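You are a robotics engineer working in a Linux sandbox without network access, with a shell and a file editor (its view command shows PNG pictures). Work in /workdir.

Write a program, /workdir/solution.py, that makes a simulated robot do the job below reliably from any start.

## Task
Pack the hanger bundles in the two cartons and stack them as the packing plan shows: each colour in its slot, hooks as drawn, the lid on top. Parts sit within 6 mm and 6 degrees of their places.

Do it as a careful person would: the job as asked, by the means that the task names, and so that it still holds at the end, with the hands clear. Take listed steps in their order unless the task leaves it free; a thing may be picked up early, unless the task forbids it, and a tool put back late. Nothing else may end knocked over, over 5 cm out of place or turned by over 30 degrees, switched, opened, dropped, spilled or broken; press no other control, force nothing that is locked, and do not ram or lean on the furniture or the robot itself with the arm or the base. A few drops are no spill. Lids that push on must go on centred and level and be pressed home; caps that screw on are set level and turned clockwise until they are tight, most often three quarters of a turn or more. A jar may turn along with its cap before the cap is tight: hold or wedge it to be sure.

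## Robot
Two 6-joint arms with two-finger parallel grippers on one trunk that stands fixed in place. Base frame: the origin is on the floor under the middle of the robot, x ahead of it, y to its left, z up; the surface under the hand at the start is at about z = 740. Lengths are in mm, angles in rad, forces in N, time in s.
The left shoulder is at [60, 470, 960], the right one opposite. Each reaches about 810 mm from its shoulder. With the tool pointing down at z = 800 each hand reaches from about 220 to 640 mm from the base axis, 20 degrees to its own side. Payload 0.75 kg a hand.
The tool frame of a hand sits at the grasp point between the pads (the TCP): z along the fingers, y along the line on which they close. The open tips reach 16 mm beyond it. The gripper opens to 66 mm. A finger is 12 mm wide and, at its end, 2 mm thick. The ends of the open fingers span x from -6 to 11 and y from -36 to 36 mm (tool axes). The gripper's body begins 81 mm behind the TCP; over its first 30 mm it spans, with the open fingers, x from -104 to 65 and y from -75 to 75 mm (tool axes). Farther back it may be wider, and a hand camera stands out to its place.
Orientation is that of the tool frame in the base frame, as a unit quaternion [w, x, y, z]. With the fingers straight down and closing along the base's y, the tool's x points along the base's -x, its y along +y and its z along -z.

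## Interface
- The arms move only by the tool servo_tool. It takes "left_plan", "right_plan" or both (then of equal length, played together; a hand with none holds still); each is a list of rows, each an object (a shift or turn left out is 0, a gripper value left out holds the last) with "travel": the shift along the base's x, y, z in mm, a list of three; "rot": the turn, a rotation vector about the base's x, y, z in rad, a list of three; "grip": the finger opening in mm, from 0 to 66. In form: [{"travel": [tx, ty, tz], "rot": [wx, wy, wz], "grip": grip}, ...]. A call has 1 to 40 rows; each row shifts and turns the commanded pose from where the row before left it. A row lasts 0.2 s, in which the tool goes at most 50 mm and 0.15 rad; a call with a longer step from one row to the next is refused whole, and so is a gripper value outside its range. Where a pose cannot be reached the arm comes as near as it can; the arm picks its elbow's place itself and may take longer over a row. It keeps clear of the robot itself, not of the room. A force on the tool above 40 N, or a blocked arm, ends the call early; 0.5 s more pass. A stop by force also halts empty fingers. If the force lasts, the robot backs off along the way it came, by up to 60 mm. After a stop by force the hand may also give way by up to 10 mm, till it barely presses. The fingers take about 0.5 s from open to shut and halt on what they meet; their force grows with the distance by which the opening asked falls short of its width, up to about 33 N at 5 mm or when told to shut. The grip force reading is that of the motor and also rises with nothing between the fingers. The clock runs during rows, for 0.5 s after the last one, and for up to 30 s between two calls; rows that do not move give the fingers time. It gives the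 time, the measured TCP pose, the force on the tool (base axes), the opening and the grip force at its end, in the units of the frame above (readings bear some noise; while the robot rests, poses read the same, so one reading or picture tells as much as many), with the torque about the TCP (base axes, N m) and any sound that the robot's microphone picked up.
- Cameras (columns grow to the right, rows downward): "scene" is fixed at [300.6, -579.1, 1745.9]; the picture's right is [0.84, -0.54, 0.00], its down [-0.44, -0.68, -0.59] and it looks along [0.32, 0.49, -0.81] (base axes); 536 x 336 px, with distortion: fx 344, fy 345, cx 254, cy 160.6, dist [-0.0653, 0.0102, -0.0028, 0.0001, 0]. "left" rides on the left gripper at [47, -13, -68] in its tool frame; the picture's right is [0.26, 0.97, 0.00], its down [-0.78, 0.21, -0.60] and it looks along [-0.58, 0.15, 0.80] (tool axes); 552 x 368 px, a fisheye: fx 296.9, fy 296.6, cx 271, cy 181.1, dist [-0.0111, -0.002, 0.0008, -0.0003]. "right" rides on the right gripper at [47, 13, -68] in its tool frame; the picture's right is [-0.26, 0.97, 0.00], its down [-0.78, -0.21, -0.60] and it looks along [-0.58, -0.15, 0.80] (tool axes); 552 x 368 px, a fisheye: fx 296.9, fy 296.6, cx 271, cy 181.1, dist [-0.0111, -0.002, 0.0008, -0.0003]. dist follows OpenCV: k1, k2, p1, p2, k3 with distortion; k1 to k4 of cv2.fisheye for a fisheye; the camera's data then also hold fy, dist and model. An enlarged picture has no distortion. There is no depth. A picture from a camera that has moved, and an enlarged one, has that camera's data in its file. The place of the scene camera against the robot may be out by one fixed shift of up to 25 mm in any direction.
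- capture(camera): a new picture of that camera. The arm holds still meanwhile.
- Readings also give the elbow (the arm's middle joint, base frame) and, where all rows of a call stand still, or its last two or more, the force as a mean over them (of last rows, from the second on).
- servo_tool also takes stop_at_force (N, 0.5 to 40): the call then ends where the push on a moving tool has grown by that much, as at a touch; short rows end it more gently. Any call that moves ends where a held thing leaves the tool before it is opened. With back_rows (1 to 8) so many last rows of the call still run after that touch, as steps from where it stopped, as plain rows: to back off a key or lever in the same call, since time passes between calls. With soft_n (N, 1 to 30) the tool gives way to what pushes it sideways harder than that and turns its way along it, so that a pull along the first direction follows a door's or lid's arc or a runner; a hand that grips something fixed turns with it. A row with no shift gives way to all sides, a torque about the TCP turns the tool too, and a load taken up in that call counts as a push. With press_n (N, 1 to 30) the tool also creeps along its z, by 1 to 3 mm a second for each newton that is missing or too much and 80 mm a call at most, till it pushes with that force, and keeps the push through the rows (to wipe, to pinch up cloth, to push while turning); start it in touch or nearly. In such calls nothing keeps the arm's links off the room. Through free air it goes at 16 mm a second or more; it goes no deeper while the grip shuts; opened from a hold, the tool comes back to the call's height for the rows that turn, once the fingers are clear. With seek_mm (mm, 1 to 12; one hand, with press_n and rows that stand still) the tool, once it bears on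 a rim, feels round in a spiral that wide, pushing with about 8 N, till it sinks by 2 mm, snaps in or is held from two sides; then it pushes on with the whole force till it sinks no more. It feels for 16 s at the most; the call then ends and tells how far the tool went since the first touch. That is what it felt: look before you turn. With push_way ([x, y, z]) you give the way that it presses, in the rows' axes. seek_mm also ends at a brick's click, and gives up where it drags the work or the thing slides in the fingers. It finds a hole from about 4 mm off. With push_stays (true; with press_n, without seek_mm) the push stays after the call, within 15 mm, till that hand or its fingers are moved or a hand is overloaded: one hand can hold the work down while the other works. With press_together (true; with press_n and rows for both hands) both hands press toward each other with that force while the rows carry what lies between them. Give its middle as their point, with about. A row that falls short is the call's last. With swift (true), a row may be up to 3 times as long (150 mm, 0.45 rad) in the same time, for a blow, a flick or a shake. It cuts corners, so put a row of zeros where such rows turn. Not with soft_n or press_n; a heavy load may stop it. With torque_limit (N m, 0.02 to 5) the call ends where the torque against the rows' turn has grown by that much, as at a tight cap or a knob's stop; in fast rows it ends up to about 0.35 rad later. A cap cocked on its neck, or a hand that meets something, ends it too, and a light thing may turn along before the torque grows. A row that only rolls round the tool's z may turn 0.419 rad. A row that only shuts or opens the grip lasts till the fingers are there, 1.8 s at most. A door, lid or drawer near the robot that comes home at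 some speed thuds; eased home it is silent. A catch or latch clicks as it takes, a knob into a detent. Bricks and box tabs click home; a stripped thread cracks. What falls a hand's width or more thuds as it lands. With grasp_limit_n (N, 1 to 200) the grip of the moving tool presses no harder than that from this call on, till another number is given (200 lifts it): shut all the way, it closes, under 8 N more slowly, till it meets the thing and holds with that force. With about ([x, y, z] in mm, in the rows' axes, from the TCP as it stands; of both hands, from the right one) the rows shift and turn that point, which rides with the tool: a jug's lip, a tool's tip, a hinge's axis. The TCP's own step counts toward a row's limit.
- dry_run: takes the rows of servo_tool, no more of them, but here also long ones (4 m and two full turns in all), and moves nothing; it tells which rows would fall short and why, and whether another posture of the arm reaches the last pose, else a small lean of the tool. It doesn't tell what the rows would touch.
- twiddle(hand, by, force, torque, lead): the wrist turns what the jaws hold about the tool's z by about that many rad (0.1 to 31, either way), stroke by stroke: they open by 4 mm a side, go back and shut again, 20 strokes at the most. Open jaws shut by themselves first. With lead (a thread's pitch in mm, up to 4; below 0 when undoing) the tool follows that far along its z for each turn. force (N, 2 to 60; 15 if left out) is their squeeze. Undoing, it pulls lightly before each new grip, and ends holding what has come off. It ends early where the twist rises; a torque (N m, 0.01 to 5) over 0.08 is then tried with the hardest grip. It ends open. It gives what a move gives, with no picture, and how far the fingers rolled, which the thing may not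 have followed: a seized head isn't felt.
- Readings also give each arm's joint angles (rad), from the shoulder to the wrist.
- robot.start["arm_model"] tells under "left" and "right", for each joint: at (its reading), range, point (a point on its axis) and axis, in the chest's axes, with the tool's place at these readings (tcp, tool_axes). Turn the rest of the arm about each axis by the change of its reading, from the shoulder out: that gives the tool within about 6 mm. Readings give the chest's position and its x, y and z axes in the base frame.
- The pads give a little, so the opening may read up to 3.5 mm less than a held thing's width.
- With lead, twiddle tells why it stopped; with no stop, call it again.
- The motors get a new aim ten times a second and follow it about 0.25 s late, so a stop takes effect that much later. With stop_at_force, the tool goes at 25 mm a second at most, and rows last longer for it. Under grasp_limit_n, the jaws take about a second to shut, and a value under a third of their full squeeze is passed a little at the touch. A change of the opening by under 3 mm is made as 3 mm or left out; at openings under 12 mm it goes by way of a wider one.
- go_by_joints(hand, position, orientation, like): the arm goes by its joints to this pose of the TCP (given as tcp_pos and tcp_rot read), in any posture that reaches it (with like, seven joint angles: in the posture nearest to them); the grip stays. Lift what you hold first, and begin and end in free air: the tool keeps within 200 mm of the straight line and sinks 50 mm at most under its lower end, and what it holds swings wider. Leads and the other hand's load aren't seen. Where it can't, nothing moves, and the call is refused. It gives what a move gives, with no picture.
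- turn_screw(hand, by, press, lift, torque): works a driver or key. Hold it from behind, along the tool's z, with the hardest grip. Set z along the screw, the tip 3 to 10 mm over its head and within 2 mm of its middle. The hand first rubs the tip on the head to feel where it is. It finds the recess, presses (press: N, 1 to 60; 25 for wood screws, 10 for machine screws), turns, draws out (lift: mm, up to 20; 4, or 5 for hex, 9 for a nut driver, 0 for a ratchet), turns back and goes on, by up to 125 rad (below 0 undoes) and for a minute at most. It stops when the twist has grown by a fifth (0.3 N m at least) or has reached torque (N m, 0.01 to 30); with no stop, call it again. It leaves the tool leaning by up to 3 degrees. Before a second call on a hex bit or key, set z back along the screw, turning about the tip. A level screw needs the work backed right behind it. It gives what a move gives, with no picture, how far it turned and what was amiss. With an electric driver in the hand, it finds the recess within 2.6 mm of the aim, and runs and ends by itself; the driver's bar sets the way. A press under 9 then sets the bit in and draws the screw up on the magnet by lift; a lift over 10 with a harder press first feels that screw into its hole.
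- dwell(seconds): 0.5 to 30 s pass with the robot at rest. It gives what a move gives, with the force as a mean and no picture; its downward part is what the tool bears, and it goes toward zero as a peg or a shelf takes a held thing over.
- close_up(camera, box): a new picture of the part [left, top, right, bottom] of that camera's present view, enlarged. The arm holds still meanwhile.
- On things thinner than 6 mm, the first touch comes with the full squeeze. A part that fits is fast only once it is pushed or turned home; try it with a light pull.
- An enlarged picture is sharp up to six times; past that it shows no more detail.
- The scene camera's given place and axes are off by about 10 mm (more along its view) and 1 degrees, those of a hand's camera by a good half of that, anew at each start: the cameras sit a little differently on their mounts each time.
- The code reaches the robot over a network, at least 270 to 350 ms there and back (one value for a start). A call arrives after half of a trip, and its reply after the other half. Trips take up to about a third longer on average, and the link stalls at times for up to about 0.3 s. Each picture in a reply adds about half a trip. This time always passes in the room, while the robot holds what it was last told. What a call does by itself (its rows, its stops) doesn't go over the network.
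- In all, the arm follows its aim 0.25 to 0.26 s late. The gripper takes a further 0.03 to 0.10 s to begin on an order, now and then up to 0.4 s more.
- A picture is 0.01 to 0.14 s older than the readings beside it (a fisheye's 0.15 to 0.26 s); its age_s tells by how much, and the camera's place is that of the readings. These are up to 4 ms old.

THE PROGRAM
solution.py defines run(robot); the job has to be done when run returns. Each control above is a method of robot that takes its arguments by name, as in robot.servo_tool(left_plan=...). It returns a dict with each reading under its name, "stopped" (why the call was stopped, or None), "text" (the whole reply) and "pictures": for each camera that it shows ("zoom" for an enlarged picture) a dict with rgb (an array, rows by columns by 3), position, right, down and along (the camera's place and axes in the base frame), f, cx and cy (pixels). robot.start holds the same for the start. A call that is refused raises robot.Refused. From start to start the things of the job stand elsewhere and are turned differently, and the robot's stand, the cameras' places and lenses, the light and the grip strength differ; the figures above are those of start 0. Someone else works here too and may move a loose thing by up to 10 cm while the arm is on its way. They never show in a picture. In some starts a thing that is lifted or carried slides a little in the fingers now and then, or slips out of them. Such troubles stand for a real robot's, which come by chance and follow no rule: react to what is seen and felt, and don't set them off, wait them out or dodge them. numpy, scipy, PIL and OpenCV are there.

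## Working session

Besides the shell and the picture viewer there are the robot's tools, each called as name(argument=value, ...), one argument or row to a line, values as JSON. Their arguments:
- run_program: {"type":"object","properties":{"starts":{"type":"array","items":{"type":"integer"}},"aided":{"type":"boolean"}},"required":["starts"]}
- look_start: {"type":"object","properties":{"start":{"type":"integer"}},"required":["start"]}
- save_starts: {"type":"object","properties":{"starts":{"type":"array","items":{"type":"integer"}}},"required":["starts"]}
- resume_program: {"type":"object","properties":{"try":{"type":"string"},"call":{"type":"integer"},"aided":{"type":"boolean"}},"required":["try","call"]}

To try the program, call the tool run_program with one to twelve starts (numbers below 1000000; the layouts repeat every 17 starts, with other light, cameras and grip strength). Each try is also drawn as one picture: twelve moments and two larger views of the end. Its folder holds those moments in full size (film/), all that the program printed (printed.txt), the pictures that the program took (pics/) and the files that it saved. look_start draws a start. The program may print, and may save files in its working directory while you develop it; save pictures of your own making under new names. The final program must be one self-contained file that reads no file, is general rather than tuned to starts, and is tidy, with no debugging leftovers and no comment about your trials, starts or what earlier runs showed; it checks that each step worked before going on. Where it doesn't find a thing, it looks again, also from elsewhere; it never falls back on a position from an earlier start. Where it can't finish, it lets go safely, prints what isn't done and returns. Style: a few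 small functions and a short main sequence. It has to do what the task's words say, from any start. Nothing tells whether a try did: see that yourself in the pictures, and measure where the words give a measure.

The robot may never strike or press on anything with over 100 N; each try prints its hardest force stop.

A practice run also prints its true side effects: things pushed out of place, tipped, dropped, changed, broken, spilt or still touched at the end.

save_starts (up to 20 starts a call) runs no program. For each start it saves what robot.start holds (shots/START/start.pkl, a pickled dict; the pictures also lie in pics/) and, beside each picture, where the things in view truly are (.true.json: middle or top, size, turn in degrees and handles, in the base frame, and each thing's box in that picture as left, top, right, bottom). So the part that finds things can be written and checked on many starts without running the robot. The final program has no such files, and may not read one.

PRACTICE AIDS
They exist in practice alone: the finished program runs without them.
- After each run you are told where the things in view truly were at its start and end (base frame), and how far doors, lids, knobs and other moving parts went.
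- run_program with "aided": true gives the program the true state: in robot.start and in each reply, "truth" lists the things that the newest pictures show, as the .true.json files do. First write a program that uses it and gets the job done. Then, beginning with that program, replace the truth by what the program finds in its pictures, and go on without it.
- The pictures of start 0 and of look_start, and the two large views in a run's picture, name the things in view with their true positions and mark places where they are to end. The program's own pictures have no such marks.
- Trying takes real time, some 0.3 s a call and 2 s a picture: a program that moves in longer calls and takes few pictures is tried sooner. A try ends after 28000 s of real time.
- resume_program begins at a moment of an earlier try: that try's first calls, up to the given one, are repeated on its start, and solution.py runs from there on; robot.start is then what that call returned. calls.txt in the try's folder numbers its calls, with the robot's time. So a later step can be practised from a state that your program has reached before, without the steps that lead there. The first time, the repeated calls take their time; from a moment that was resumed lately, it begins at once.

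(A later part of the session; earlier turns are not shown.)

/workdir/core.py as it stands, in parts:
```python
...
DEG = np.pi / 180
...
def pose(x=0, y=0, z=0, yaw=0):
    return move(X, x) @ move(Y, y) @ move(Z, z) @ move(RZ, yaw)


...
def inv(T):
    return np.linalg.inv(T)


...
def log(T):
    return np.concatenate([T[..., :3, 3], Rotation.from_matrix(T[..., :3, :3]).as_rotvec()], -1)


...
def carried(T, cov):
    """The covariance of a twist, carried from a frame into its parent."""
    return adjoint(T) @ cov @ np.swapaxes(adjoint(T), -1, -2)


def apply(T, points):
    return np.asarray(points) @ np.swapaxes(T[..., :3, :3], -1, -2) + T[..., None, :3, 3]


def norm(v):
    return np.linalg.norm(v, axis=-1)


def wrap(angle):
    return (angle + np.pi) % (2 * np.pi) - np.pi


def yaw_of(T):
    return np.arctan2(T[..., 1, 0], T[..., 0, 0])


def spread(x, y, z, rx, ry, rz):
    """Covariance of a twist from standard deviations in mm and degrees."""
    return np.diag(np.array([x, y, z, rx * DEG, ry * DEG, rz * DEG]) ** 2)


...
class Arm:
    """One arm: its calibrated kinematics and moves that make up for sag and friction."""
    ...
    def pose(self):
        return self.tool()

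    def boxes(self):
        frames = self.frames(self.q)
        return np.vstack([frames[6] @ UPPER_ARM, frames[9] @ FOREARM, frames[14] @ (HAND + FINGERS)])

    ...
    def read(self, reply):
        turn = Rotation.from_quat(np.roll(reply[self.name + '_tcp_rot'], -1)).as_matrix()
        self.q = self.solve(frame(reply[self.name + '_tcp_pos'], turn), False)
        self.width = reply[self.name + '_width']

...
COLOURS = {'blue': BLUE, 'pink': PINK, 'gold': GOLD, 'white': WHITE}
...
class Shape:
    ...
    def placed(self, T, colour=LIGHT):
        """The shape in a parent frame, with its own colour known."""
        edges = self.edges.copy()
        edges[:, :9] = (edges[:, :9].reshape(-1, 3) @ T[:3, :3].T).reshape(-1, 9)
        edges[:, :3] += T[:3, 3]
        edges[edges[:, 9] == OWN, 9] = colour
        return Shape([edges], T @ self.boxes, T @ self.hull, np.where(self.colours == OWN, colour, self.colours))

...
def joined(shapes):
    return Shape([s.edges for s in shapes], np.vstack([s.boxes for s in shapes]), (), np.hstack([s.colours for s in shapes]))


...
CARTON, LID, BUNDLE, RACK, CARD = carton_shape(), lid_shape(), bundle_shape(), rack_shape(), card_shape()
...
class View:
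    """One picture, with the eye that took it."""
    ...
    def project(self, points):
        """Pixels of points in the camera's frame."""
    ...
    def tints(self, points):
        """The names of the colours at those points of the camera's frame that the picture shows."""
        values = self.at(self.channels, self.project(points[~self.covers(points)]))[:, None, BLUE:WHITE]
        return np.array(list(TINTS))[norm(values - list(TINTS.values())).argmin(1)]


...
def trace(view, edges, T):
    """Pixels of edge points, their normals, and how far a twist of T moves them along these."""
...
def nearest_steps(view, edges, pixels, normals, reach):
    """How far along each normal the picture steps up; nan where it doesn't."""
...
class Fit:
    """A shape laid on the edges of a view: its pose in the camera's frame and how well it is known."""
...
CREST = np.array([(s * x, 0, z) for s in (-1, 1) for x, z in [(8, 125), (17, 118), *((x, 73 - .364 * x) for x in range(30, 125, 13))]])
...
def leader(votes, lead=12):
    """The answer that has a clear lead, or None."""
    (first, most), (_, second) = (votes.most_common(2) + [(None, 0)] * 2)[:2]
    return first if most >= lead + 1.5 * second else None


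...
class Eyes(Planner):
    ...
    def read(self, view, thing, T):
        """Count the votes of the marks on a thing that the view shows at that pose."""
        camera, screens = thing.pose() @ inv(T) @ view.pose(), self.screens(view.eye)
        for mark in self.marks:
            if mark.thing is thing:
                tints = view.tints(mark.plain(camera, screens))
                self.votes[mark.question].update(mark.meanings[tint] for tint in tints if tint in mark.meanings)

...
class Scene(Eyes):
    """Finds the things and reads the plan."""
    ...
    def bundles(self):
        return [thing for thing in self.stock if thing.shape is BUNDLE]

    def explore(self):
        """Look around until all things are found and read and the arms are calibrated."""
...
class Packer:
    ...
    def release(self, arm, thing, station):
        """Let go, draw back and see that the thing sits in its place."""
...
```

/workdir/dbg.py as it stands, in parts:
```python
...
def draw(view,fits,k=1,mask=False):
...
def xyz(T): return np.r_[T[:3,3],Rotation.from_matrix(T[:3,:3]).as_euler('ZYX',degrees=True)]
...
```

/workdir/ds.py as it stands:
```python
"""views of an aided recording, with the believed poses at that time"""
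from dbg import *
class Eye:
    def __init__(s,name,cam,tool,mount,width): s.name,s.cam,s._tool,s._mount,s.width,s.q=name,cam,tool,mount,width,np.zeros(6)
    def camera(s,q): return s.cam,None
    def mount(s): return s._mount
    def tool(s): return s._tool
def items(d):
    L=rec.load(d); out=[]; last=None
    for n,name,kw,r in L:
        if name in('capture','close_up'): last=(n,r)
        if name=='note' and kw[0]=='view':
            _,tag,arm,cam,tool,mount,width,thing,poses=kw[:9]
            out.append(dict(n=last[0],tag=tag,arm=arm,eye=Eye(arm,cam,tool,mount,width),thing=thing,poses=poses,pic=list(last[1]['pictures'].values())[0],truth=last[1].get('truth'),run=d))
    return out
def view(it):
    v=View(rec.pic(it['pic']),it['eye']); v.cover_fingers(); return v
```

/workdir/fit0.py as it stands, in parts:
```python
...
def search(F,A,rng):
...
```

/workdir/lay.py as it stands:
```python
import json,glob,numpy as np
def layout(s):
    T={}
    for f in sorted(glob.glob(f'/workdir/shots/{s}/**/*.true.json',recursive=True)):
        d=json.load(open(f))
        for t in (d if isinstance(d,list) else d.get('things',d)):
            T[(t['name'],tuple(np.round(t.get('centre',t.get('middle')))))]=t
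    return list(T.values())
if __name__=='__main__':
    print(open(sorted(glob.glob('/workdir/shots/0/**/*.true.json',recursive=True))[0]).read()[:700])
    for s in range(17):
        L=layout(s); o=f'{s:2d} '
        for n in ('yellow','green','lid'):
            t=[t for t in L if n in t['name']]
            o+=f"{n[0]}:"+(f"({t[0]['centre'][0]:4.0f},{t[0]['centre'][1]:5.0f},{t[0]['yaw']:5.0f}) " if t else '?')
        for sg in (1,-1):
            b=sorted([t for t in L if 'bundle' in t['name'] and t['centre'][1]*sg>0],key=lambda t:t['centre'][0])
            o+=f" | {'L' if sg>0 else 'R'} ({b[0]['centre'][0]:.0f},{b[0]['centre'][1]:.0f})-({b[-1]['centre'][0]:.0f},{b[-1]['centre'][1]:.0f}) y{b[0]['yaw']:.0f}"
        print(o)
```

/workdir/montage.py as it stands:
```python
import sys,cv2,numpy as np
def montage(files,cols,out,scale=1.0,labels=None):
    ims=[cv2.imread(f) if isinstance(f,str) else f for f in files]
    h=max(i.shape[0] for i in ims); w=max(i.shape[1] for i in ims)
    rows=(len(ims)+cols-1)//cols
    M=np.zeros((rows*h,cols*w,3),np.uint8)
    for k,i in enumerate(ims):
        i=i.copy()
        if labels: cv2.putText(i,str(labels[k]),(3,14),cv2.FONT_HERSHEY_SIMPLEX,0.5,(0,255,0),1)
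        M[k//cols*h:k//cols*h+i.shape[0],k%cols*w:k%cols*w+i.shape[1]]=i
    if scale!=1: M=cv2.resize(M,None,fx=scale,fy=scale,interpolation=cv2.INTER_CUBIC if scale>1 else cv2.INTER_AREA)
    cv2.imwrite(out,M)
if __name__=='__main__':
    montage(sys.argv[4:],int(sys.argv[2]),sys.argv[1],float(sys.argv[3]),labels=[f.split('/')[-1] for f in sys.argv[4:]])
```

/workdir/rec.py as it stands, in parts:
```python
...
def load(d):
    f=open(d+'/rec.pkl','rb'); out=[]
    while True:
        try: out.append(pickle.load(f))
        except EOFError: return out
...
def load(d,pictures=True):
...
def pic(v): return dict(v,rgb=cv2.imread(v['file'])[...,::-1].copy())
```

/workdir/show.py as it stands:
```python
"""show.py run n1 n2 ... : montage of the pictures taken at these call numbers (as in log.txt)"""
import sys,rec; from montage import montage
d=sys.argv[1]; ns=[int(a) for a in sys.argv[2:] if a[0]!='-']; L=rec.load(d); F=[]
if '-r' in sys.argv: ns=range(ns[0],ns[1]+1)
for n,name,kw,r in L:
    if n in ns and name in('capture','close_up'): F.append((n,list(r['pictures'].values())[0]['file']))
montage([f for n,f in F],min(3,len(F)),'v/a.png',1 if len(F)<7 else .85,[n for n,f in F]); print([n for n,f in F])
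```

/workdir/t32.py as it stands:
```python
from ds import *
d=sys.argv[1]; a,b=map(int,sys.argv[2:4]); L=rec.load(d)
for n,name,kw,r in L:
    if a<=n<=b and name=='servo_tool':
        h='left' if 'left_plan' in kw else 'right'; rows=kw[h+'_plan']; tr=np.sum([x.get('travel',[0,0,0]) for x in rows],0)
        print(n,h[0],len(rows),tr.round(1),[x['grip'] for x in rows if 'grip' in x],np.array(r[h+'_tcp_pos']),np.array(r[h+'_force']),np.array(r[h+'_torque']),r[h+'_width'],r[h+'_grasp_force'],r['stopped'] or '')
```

```bash
cd /workdir; export OMP_NUM_THREADS=1; cat > replay.py <<'E'
from dbg import *
class Done(Exception): pass
class Replay:
    def __init__(s,d,upto=1e9):
        s.L=[x for x in rec.load(d) if x[1]!='note']; s.i=0; s.start=s.fill(s.L[0][3]); s.upto=upto; s.last=s.start
    def fill(s,r): return dict(r,pictures={k:rec.pic(v) for k,v in r.get('pictures',{}).items()})
    def __getattr__(s,name):
        def call(**kw):
            s.i+=1
            if s.i>=min(len(s.L),s.upto) or s.L[s.i][1]!=name: raise Done(s.i,name)
            s.last=s.fill(s.L[s.i][3]); return s.last
        return call
E
cat > t39.py <<'E'
from replay import *
R=Replay(sys.argv[1],int(sys.argv[2])); s=Scene(R)
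try: s.explore()
except Done as e: print('diverged',e)
print(R.i,[[leader(s.votes[t,k]) for k in range(7)] for t in range(2)])
for r in s.racks: print(xyz(r.pose())[:4],[b.colour for b in s.bundles() if b.base is r])
E
(python3 t39.py runs/017_start36 104; python3 t39.py runs/017_start37 54) & python3 t39.py runs/017_start35 106; wait; grep 'try rack.*+rac' runs/017_start3[567]/log.txt | cut -c1-120
```

```text
103 [['blue', 'blue', 'pink', 'white', 'white', 'gold', 'gold'], ['white', 'blue', 'gold', 'gold', 'pink', 'pink', 'white']]
[366.7  403.2  739.9   98.41] ['white', 'pink', 'white', 'blue', 'white', 'gold', 'gold']
[ 346.78 -294.66  739.75   89.36] ['white', 'blue', 'gold', 'gold', 'white', 'blue', 'white']
105 [['blue', 'blue', 'pink', 'white', 'white', 'gold', 'gold'], ['white', 'blue', 'gold', 'gold', 'pink', 'pink', 'white']]
[395.97 225.18 739.78  84.29] ['pink', 'white', 'blue', 'white', 'gold', 'gold', 'pink']
[ 351.96 -354.36  739.81   88.72] ['white', 'blue', 'gold', 'gold', 'white', 'blue', 'white']
53 [['blue', 'blue', 'pink', 'white', 'white', 'gold', 'gold'], ['white', 'blue', 'gold', 'gold', 'pink', 'pink', 'white']]
[381.64 314.01 739.73  79.69] ['gold', 'pink', 'white', 'blue', 'white', 'gold', 'gold']
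[ 353.1  -319.88  739.97   94.92] ['pink', 'white', 'blue', 'gold', 'gold', 'white', 'blue']
runs/017_start35/log.txt:  3    7     try rack [419.7 224.  740.   81. ]  +rac 0.52/449
runs/017_start35/log.txt: 24   63     try rack [ 347.1 -351.3  740.    89.9]  +rac 0.55/607
runs/017_start35/log.txt:107  295     try rack [395.9 224.8 740.   84.6]  +rac 0.64/501
runs/017_start35/log.txt:154  409     try rack [ 380.3 -356.6  740.    88.5]  +rac 0.72/641
runs/017_start36/log.txt:  3    7     try rack [396.3 391.5 740.   96.4]  +rac 0.51/419
runs/017_start36/log.txt:  3    7     try rack [ 352.6 -307.2  740.    87.4]  +rac 0.65/177
runs/017_start36/log.txt:109  260     try rack [366.7 402.4 740.   98.6]  +rac 0.53/427
runs/017_start36/log.txt:157  392     try rack [ 376.8 -295.5  740.    89.3]  +rac 0.62/736
runs/017_start36/log.txt:191  477     try rack [367.5 402.5 740.   98.4]  +rac 0.53/427
runs/017_start36/log.txt:239  606     try rack [ 377.1 -296.2  740.    89.5]  +rac 0.58/924
runs/017_start37/log.txt:  4    6     try rack [380.  337.1 740.   80.1]  +rac 0.59/330
runs/017_start37/log.txt:  4    6     try rack [ 359.5 -294.8  740.    95.9]  +rac 0.70/537
runs/017_start37/log.txt: 58  153     try rack [353.1 319.1 740.   79.8]  +rac 0.57/797
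runs/017_start37/log.txt: 91  238     try rack [ 351.9 -319.4  740.    91.7]  +rac 0.53/437
```

```bash
cd /workdir; export OMP_NUM_THREADS=1; cat > t40.py <<'E'
from ds import *
from lay import layout
import glob
def true_racks(k):
    L=layout(k); out=[]
    for sg in(1,-1):
        b=sorted([t for t in L if 'bundle' in t['name'] and 'holder' not in t['name'] and t['centre'][1]*sg>0],key=lambda t:t['centre'][0])
        c=np.array([t['centre'] for t in b]); idx=[0,1,2,3,4,5,6] if len(b)==7 else [0,2,3,4,5,6] if norm(c[1]-c[0])>40 else [0,1,2,3,4,6]
        f=np.polyfit(np.array(idx)-3,c[:,:2],1); out.append((pose(*f[1],740,np.arctan2(f[0,1],f[0,0])-np.pi/2),[b[idx.index(i)]['name'].split()[0] if i in idx else 'white' for i in range(7)]))
    return out
def groups(v,T,slots,cols,scr):
    parts=[BUNDLE.placed(pose(0,s*29,4),COLOURS[c]) for s,c in zip(slots,cols)]
    f=Fit(v,joined([RACK]+parts),inv(v.pose())@T,spread(4,4,3,.3,.3,1.2),scr)
    if len(f.edges)<16: return None
    u,n,_=trace(v,f.edges,f.pose); met=abs(nearest_steps(v,f.edges,u,n,2))<.9; g=np.round(f.edges[:,1]/29)
    return f,[(met[g==s].mean() if (g==s).sum() else np.nan,(g==s).sum()) for s in slots]
if __name__=='__main__':
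  out=[]
  for d in sys.argv[1:]:
    k=int(d.split('start')[1])%17; TR=true_racks(k); I=[it for it in items(d) if it['tag']=='survey']; last=I[-1]['poses']; nz=0
    for it in I[:34]:
        v=view(it) if it['arm']!='scene' else View(rec.pic(it['pic']),it['eye'])
        if it['arm']=='scene':
            nz+=1
            if nz>4: continue
        for T,cols in TR:
            B=[P for n,P in it['poses'] if n=='rack' and norm((P-T)[:2,3])<60]
            if not B: continue
            o=inv(B[0])@T; T2=B[0]@pose(0,29*round(o[1,3]/29),0,np.pi*(o[0,0]<0)); scr=np.vstack([np.zeros((0,4,4))]+[inv(v.pose())@P@CARTON.boxes for n,P in it['poses'] if 'carton' in n])
            r=groups(v,T2,range(-3,4),cols,scr)
            if not r or r[0].count<95 or r[0].share<.35: continue
            dist=norm((v.pose()-T2)[:3,3]); P=v.pose()@r[0].pose; out.append(('true',it['arm']=='scene',dist,r[0].share,min([s for s,n in r[1] if n>=25],default=1),min(n for s,n in r[1]),cols[int(np.argmin([s if n>=25 else 1 for s,n in r[1]]))]))
            for sg in(-1,1):
                c=leader(Counter(v.tints(apply(inv(v.pose())@P@pose(0,sg*4*29,4),CREST))),5)
                if c in COLOURS:
                    q=groups(v,P,range(-3+sg,4+sg),cols[1:]+[c] if sg>0 else [c]+cols[:-1],scr)
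                    if q: e=q[1][-1 if sg>0 else 0]; out.append(('false',it['arm']=='scene',dist,q[0].share,e[0],e[1],str(c)))
  pickle.dump(out,open(f'/tmp/t40_{os.getpid()}.pkl','wb'))
E
rm -f /tmp/t40_*; python3 t40.py runs/017_start3[456] runs/016_start3[01] & python3 t40.py runs/017_start37 runs/016_start3[23]; wait; python3 - <<'E'
import glob,pickle,numpy as np
O=sum([pickle.load(open(f,'rb')) for f in glob.glob('/tmp/t40_*')],[])
for sc in(True,False):
  for k in('true','false'):
    L=[o for o in O if o[0]==k and o[1]==sc and (o[5]>=25 or k=='true')]; a=np.array([o[3:6] for o in L],float)
    print('scene' if sc else 'hand',k,len(L),'share',np.percentile(a[:,0],[5,50,95]).round(2),'worst',np.nanpercentile(a[:,1],[0,5,10,25,50,75,90,95,100]).round(2),'n',np.percentile(a[:,2],[5,25,50]))
    if k=='true': print('   worst colour',{c:sum(o[6]==c for o in L if o[4]<.3) for c in('white','gold','pink','blue')})
    else: print('   phantom',{c:(sum(o[6]==c for o in L),round(float(np.nanmax([o[4] for o in L if o[6]==c]+[0])),2)) for c in('white','gold','pink','blue')})
E
```

```text
scene true 6 share [0.48 0.64 0.76] worst [0.3  0.32 0.33 0.36 0.38 0.44 0.47 0.47 0.47] n [56.5  88.25 91.  ]
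   worst colour {'white': 0, 'gold': 0, 'pink': 0, 'blue': 0}
scene false 9 share [0.4  0.58 0.69] worst [0.02 0.04 0.06 0.07 0.08 0.17 0.3  0.32 0.35] n [134.2 150.  153. ]
   phantom {'white': (9, 0.35), 'gold': (0, 0.0), 'pink': (0, 0.0), 'blue': (0, 0.0)}
hand true 216 share [0.43 0.54 0.68] worst [0.   0.15 0.23 0.29 0.38 0.45 0.52 0.59 0.78] n [ 0.   0.  46.5]
   worst colour {'white': 8, 'gold': 31, 'pink': 14, 'blue': 6}
hand false 245 share [0.37 0.46 0.57] worst [0.   0.01 0.03 0.05 0.1  0.18 0.33 0.44 0.82] n [ 44.  84. 114.]
   phantom {'white': (226, 0.82), 'gold': (19, 0.26), 'pink': (0, 0.0), 'blue': (0, 0.0)}
```

```bash
cd /workdir; awk '$1>=119 && $1<=233' runs/017_start37/log.txt | cut -c1-175 | grep -v 'try\|^.\{12\} |' | sed -n '1,200p' | awk 'NR<=2 || NR>=9' | head -64
```

```text
121  320   before |l +low 0.67/59 v[1.1]
121  320       lower moved [-0.1 0.0 -0.1 0.0 0.0 -0.0] err [0.7 -0.7 0.2] yaw -0.2 tilt 0/0.0 low 740/740
139  343   down19 from [0.3 0.6 2.1] to [0.0 -0.6 0.8 -0.4 -0.1 -0.0] w 4.5 f [1.0, -1.2, 1.3] err [-0.4 -1.6 0.1] yaw 0.5 tilt 1/0.4 low 740/740
143  346   after |l +low 0.69/64 v[1.4] |s +low 0.85/284 v[0.8]
143  346       lower moved [-0.9 0.0 0.0 -0.0 0.1 -0.1] err [0.4 -0.4 -0.0] yaw 0.5 tilt 0/0.1 low 740/740
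143  346 gold bundle: right tilt 20 roll 0 at [-2.  0.] from [ 323. -321.] -> GOAL [385.   2. 791.  90.] aside 0
159  386   test |r v[8.1] |s +gol 0.55/74 v[1.6] |l +gol 0.40/66 v[1.3] |l +gol 0.44/84 v[0.9]
159  386       gold  moved [1.9 5.9 -0.1 3.1 -1.0 1.3] err [0.1 -0.4 -0.3] yaw -0.9 tilt 2/3.4 low 908/910
160  386   over |r +low 0.98/82 v[1.2]
160  386       lower moved [-0.2 -0.8 -0.1 -0.0 -0.1 -0.0] err [0.5 0.5 0.1] yaw 0.5 tilt 0/0.0 low 740/740
160  386   over w 13.7 err [1.1 2.3 0.2] yaw 0.2 tilt 2/0.7 low 908/910
170  399   down19 from [0.2 1.1 0.7] to [-1.7 -1.3 0.4 -0.2 -0.1 0.1] w 13.7 f [2.6, -0.5, 4.2] err [10.8 4.6 3.1] yaw 1.5 tilt 11/0.3 low 771/791
173  402   after err [3.0 0.7 32.6] yaw 2.5 tilt 18/0.0 low 749/753 {'gold': 6, 'yellow': 1}
173  402 gold bundle: right tilt 20 roll 0 at [-2.  0.] from [ 351. -320.] -> GOAL [361.   1. 791.  90.] aside 0
179  414   !! SLID 13.9 15.0 err [-1.1 0.5 -5.5] yaw 0.2 tilt 3/0.7 low 871/883
181  414   held |r -low 0.20/43! v[8.1] |s +gol 0.60/109 v[1.6]
181  414       gold  moved [-2.4 2.7 -3.3 1.3 1.7 0.5] err [-0.6 -1.0 -1.2] yaw -0.3 tilt 3/2.8 low 872/878
191  438   test |r -low 0.15/42!! v[8.2] |s -low 0.33/55!!! +gol 0.59/79 v[1.6] |l -low 0.18/97!!!! -gol 0.29/50 v[1.6] |l -low 0.21/95!!!!! -gol 0.32/61 v[1.6] |l -low 0.23/2
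191  438       gold  moved [6.1 0.1 0.5 0.4 -1.6 1.6] err [-2.4 -2.1 -1.6] yaw -2.4 tilt 2/1.5 low 906/909
193  438   over |r -low 0.15/61! v[2.1] |s -low 0.29/79!! v[2.1]
193  438       lower moved [-0.0 0.0 0.1 -0.0 -0.0 0.0] err [12.7 0.1 0.0] yaw 1.5 tilt 0/0.0 low 740/740
193  438   over w 15.0 err [-0.5 -1.4 -2.5] yaw -0.7 tilt 2/0.3 low 906/911
193  438 !!! RECOVER the lower carton is not seen where it should be width 15.0 err [-0.5 -1.4 -2.5] yaw -0.7 tilt 2/0.3 low 906/911
200  457   test |r -low 0.17/53!!! v[8.2] |s +gol 0.56/102 v[1.6] |l +gol 0.58/95 v[1.0]
200  457       gold  moved [-2.2 -1.1 -1.9 -0.8 0.9 -0.5] err [-0.3 -0.4 0.5] yaw 0.2 tilt 2/1.2 low 883/884
200  457   over w 15.0 err [-1.0 -0.7 -1.8] yaw -0.1 tilt 2/0.2 low 883/888
204  463   !! STANDS19 from [0.4 0.9 0.6] to [-2.8 -4.1 39.4 -0.9 -0.1 0.2] w 15.0 f [-0.5, -8.7, 17.0] err [-0.3 0.3 -1.9] yaw -0.2 tilt 1/0.9 low 790/793
205  465   !! SLID 0 15.0 err [-0.2 0.4 -2.1] yaw 0.1 tilt 1/1.1 low 878/880
207  465   over |r -low 0.18/59!!!! v[8.2] |s +gol 0.59/107 v[1.6]
207  465       gold  moved [0.3 2.1 -2.1 0.5 -0.2 0.1] err [-0.3 -0.6 1.0] yaw 0.0 tilt 1/1.5 low 878/878
207  465   over w 15.0 err [-0.3 -0.6 1.0] yaw 0.0 tilt 1/1.5 low 878/878
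213  475   down19 from [0.7 0.8 0.2] to [-0.4 -0.1 0.6 -0.3 -0.0 0.3] w 15.0 f [-1.4, -0.6, 3.7] err [0.3 -0.2 -0.1] yaw 0.7 tilt 0/0.3 low 754/755
216  478   after err [-23.5 -7.7 62.5] yaw 2.0 tilt 6/0.0 low 803/744 {'gold': 3, 'white': 2}
217  480 !!! lose lower carton
222  490 gold bundle: right tilt 20 roll 0 at [-2.  0.] from [ 351. -319.] -> GOAL [360.  15. 791.  92.] aside 0
227  503   held w 0.0 err [-61.9 40.5 -8.3] yaw -6.2 tilt 45/0.3 low 744/744
227  503 !!! RECOVER the gold bundle is not in the hand width 0.0 err [-61.9 40.5 -8.3] yaw -6.2 tilt 45/0.3 low 744/744
233  508 !!! believed [ 349.3 -317.9  744.    93.2    0.    -0.3] lies [([382.0, 6.0, 849.0], 93.0, 18, [749.0, 949.0]), ([312.0, -383.0, 799.0], 87.0, 45, [744.0, 854.0])]
233  508 TROUBLE Traceback (most recent call last):
```

```bash
cd /workdir; python3 t32.py runs/017_start37 212 216 | cut -c1-150;  python3 t32.py runs/017_start37 169 173 | cut -c1-150; python3 - <<'E'
import re,numpy as np
np.set_printoptions(precision=1,suppress=True)
R={}
for s in(34,35,37):
    L=open(f'runs/017_start{s}/log.txt').readlines()
    for a,b,c in zip(L,L[1:],L[2:]+['']):
        if ' test ' in a:
            m=re.search(r'(\w+) +moved \[(.*?)\] err \[(.*?)\] yaw (\S+)',b)
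            if m: R.setdefault(m.group(1),[]).append([*map(float,m.group(2).split()),*map(float,m.group(3).split()),float(m.group(4)),a.count('|')-2,float(re.findall(r'v\[(.*?)\]',a)[-1])]+[float(x) for x in re.findall(r'[+-]'+m.group(1)[:3]+r' (\S+)/',a)][-1:])
for k,v in R.items():
    v=np.array(v); print(k,len(v),'moved rms',np.sqrt((v[:,:6]**2).mean(0)),'err rms',np.sqrt((v[:,6:10]**2).mean(0)),'max',abs(v[:,6:10]).max(0)); print('   views',v[:,10].astype(int),'vague',v[:,11],'share',(v[:,12]*100).astype(int)); print('   y',v[:,1],'yaw',v[:,5])
E
```

```text
212 r 3 [  0.6  -0.6 -16.6] [] [ 352.2 -321.3  895.9] [0.5 0.3 2.2] [0.   0.23 0.15] 15.0 23.1 
213 r 3 [ -0.5   1.6 -14. ] [] [ 351.9 -321.3  883.1] [-1.4 -0.6  3.7] [0.08 0.38 0.39] 15.0 23.0 
214 r 1 [0 0 0] [22.0] [ 351.7 -321.5  881.7] [-1.8 -0.7  0.7] [0.07 0.24 0.04] 21.8 0.0 
215 r 5 [  2.4 -22.2  67.5] [] [ 351.9 -340.5  936.5] [ 1.2  0.7 -9.4] [ 0.04 -0.17 -0.12] 21.8 0.1 
169 r 3 [ -0.   -0.  -39.3] [] [381.6  -0.3 928.1] [2.8 1.7 5.2] [-0.12  0.17  0.06] 13.7 23.5 
170 r 3 [  0.3  -0.4 -14.3] [] [382.9  -2.8 913.6] [ 2.6 -0.5  4.2] [-0.09  0.2   0.07] 13.7 23.1 
171 r 1 [0 0 0] [22.0] [381.4  -2.2 912.5] [1.4 0.6 3.9] [-0.06  0.2   0.04] 22.5 0.1 
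172 r 5 [  0.1 -22.   85.1] [] [378.  -21.9 969.3] [ 0.   0.5 -5.6] [ 0.15 -0.11 -0.03] 22.5 0.0 
blue 8 moved rms [2.8 2.2 2.2 0.8 1.2 0.8] err rms [0.9 0.6 1.6 0.8] max [1.9 1.3 3.1 1.3]
   views [4 1 3 2 3 3 1 1] vague [0.9 0.8 0.9 1.  0.8 0.9 0.8 0.8] share [57 56 42 67 48 65 64 45]
   y [ 5.3 -1.6  2.1  1.   1.3  0.  -0.  -1.1] yaw [-1.3  0.6  0.1  0.9  0.7 -0.1  1.2 -0.5]
pink 5 moved rms [2.7 0.4 2.4 0.2 0.8 0.4] err rms [1.1 0.3 1.9 0.6] max [1.4 0.4 3.  1.3]
   views [3 2 1 1 1] vague [1.  0.7 0.7 0.7 0.8] share [22 52 46 40 39]
   y [-0.3  0.1 -0.4 -0.  -0.6] yaw [ 0.7  0.   0.3  0.3 -0.4]
white 7 moved rms [2.9 1.5 2.6 0.5 1.1 0.6] err rms [1.4 0.6 1.3 0.7] max [2.4 1.3 2.3 1.6]
   views [3 2 2 1 0 2 1] vague [0.8 0.6 0.7 0.8 3.4 1.  1. ] share [54 60 63 41 54 52 44]
   y [ 0.4 -2.5 -2.5  0.3  0.1  1.3 -0.7] yaw [ 1.1 -0.8 -0.4  0.1 -0.5  0.1 -0.2]
gold 11 moved rms [2.9 7.  1.6 3.4 0.8 0.9] err rms [1.5 3.  1.9 0.9] max [3.2 7.4 4.3 2.4]
   views [4 4 2 1 3 4 0 1 2 3 1] vague [7.5 1.2 0.8 0.7 3.3 1.2 2.9 0.9 0.9 1.  1. ] share [30 26 37 41 16  7 60 55 44 41 57]
   y [ 15.8   8.5   2.4   2.  -13.    1.7  -0.3   2.6   5.9   0.1  -1.1] yaw [ 0.5 -1.1 -1.5  0.2  0.2 -0.6 -0.4 -0.4  1.3  1.6 -0.5]
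```

```bash
cd /workdir; python3 show.py runs/017_start37 160 173 206 207 216 218; python3 - <<'E'
import rec
for n,name,kw,r in rec.load('runs/017_start37'):
    if 213<=n<=219 and r and 'truth' in r: print(n,name,r.get('clock'),[(t['centre'],t['tilt'],t['yaw'],t['foot_top_z']) for t in r['truth'] if 'gold' in t['name'] and t['centre'][1]<-200],(r.get('text') or '')[-200:] if 'text' in r else '')
E
```

```text
[160, 173, 206, 207, 216]
213 servo_tool 474.7 [([349.0, -318.0, 818.0], 0, 94.0, [754.0, 883.0])] 
214 servo_tool 475.9 [([351.0, -319.0, 817.0], 0, 95.0, [753.0, 881.0])] 
215 servo_tool 477.8 [([358.0, -342.0, 870.0], 6, 95.0, [799.0, 942.0])] 
216 capture None [([358.0, -341.0, 870.0], 6, 95.0, [803.0, 938.0])] 
217 servo_tool 479.6 [([358.0, -341.0, 871.0], 6, 95.0, [802.0, 940.0])] 
218 servo_tool 483.4 [([312.0, -382.0, 799.0], 45, 87.0, [744.0, 854.0])] 
219 close_up None [([312.0, -382.0, 799.0], 45, 87.0, [744.0, 854.0])] 
```

View /workdir/v/a.png

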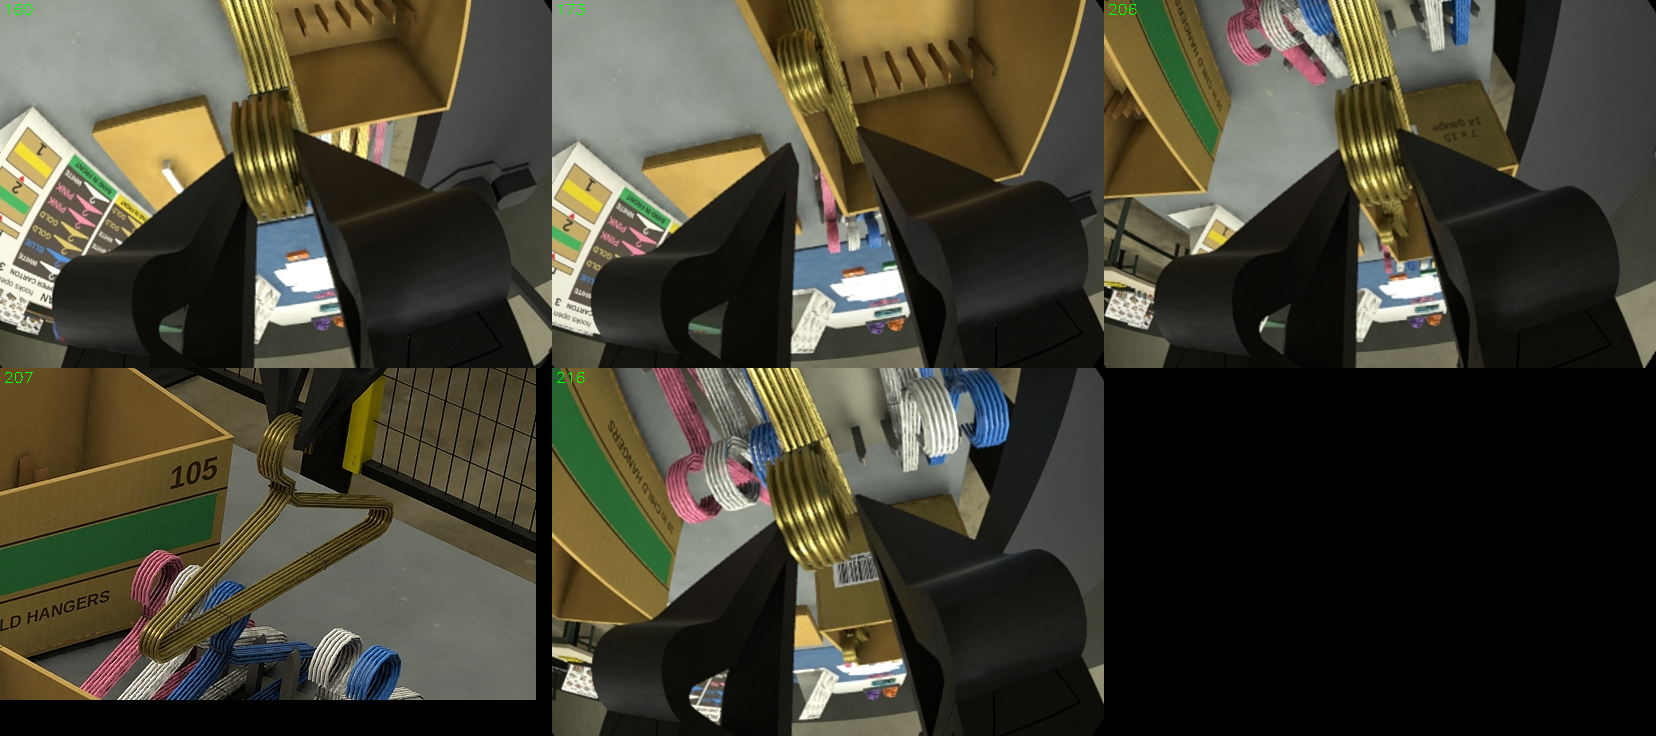

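```bash
cd /workdir; export OMP_NUM_THREADS=1
cat > hw.py <<'E'
from ds import *
SH={'carton':CARTON,'lid':LID,'plan':CARD,'rack':RACK,'bundle':BUNDLE}
def shape_of(n): return SH[n.split()[-1]]
def groups(runs):
    """held-bundle measurements: lists of views"""
    out=[]
    for d in runs:
        L=rec.load(d); I=items(d); G={n:kw[9] for n,name,kw,r in L if name=='note'}; Q={}; last=None
        class R: start=L[0][3]
        arms=[Arm(R,h) for h in('left','right')]
        for n,name,kw,r in L:
            if name=='servo_tool':
                for a in arms: a.read(r)
            if name in('capture','close_up'): Q[n]={a.name:a.boxes() for a in arms},{a.name:a.width for a in arms}
        cur=None
        for it in I:
            if it['thing'] is None or it['tag'] not in('test','over','held') or 'bundle' not in it['poses'][it['thing']][0]: cur=None; continue
            it['G']=G[it['n']]; it['arms']=Q[it['n']][0]; it['col']=it['poses'][it['thing']][0].split()[0]; it['st']=int(d.split('start')[1])
            if it['arm']!='scene' and it['eye'].width<20: cur=[it]; out.append(cur)
            elif cur: cur.append(it)
    return [g for g in out if len(g)>1]
def getview(it): return view(it) if it['arm']!='scene' else View(rec.pic(it['pic']),it['eye'])
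def screens(it):
    return np.vstack([b for h,b in it['arms'].items() if h!=it['arm']]+[P@shape_of(n).boxes for i,(n,P) in enumerate(it['poses']) if i!=it['thing']])
def truth(it,T):
    c=apply(it['G']@T,[(0,0,63.5)])[0]; L=[t for t in it['truth'] if it['col'] in t['name'] and norm(np.array(t['centre'])-c)<25]
    if not L: return np.full(5,np.nan)
    t=min(L,key=lambda t:norm(np.array(t['centre'])-c)); W=it['G']@T
    return np.r_[W[:3,:3].T@(np.array(t['centre'])-c),wrap(t['yaw']*DEG-yaw_of(W))/DEG,t['tilt']-np.degrees(np.arccos(min(1,W[2,2])))]
E
cat > t41.py <<'E'
from hw import *
G=groups([f'runs/017_start{s}' for s in(34,35,37)]); print(len(G),sum(len(g)-1 for g in G)); ims=[]; lab=[]
for col,cnt in(('gold',8),('white',2),('blue',1),('pink',1)):
    V=[(g,it) for g in G for it in g[1:] if it['col']==col and (it['arm']!='scene' or col=='gold')]
    for k in np.linspace(0,len(V)-1,cnt+2).astype(int)[1:-1]:
        g,it=V[k]; v=getview(it); T=inv(v.pose())@g[0]['poses'][it['thing']][1]
        f=Fit(v,BUNDLE.placed(np.eye(4),COLOURS[col]),T,carried(pose(0,0,115),spread(2.5,1,3.5,2,2,1.5)),inv(v.pose())@screens(it)); im=draw(v,[f],1)
        u=v.project(apply(T,[(0,0,50)]))[0]; x=int(np.clip(u[0]-150,0,im.shape[1]-300)); y=int(np.clip(u[1]-115,0,max(0,im.shape[0]-230))); ims.append(im[y:y+230,x:x+300]); lab.append(f"{it['st']} {it['n']} {f.share:.2f}/{f.count}")
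montage(ims,4,'v/a.png',1.55,lab)
E
python3 t41.py
```

```text
55 133
```

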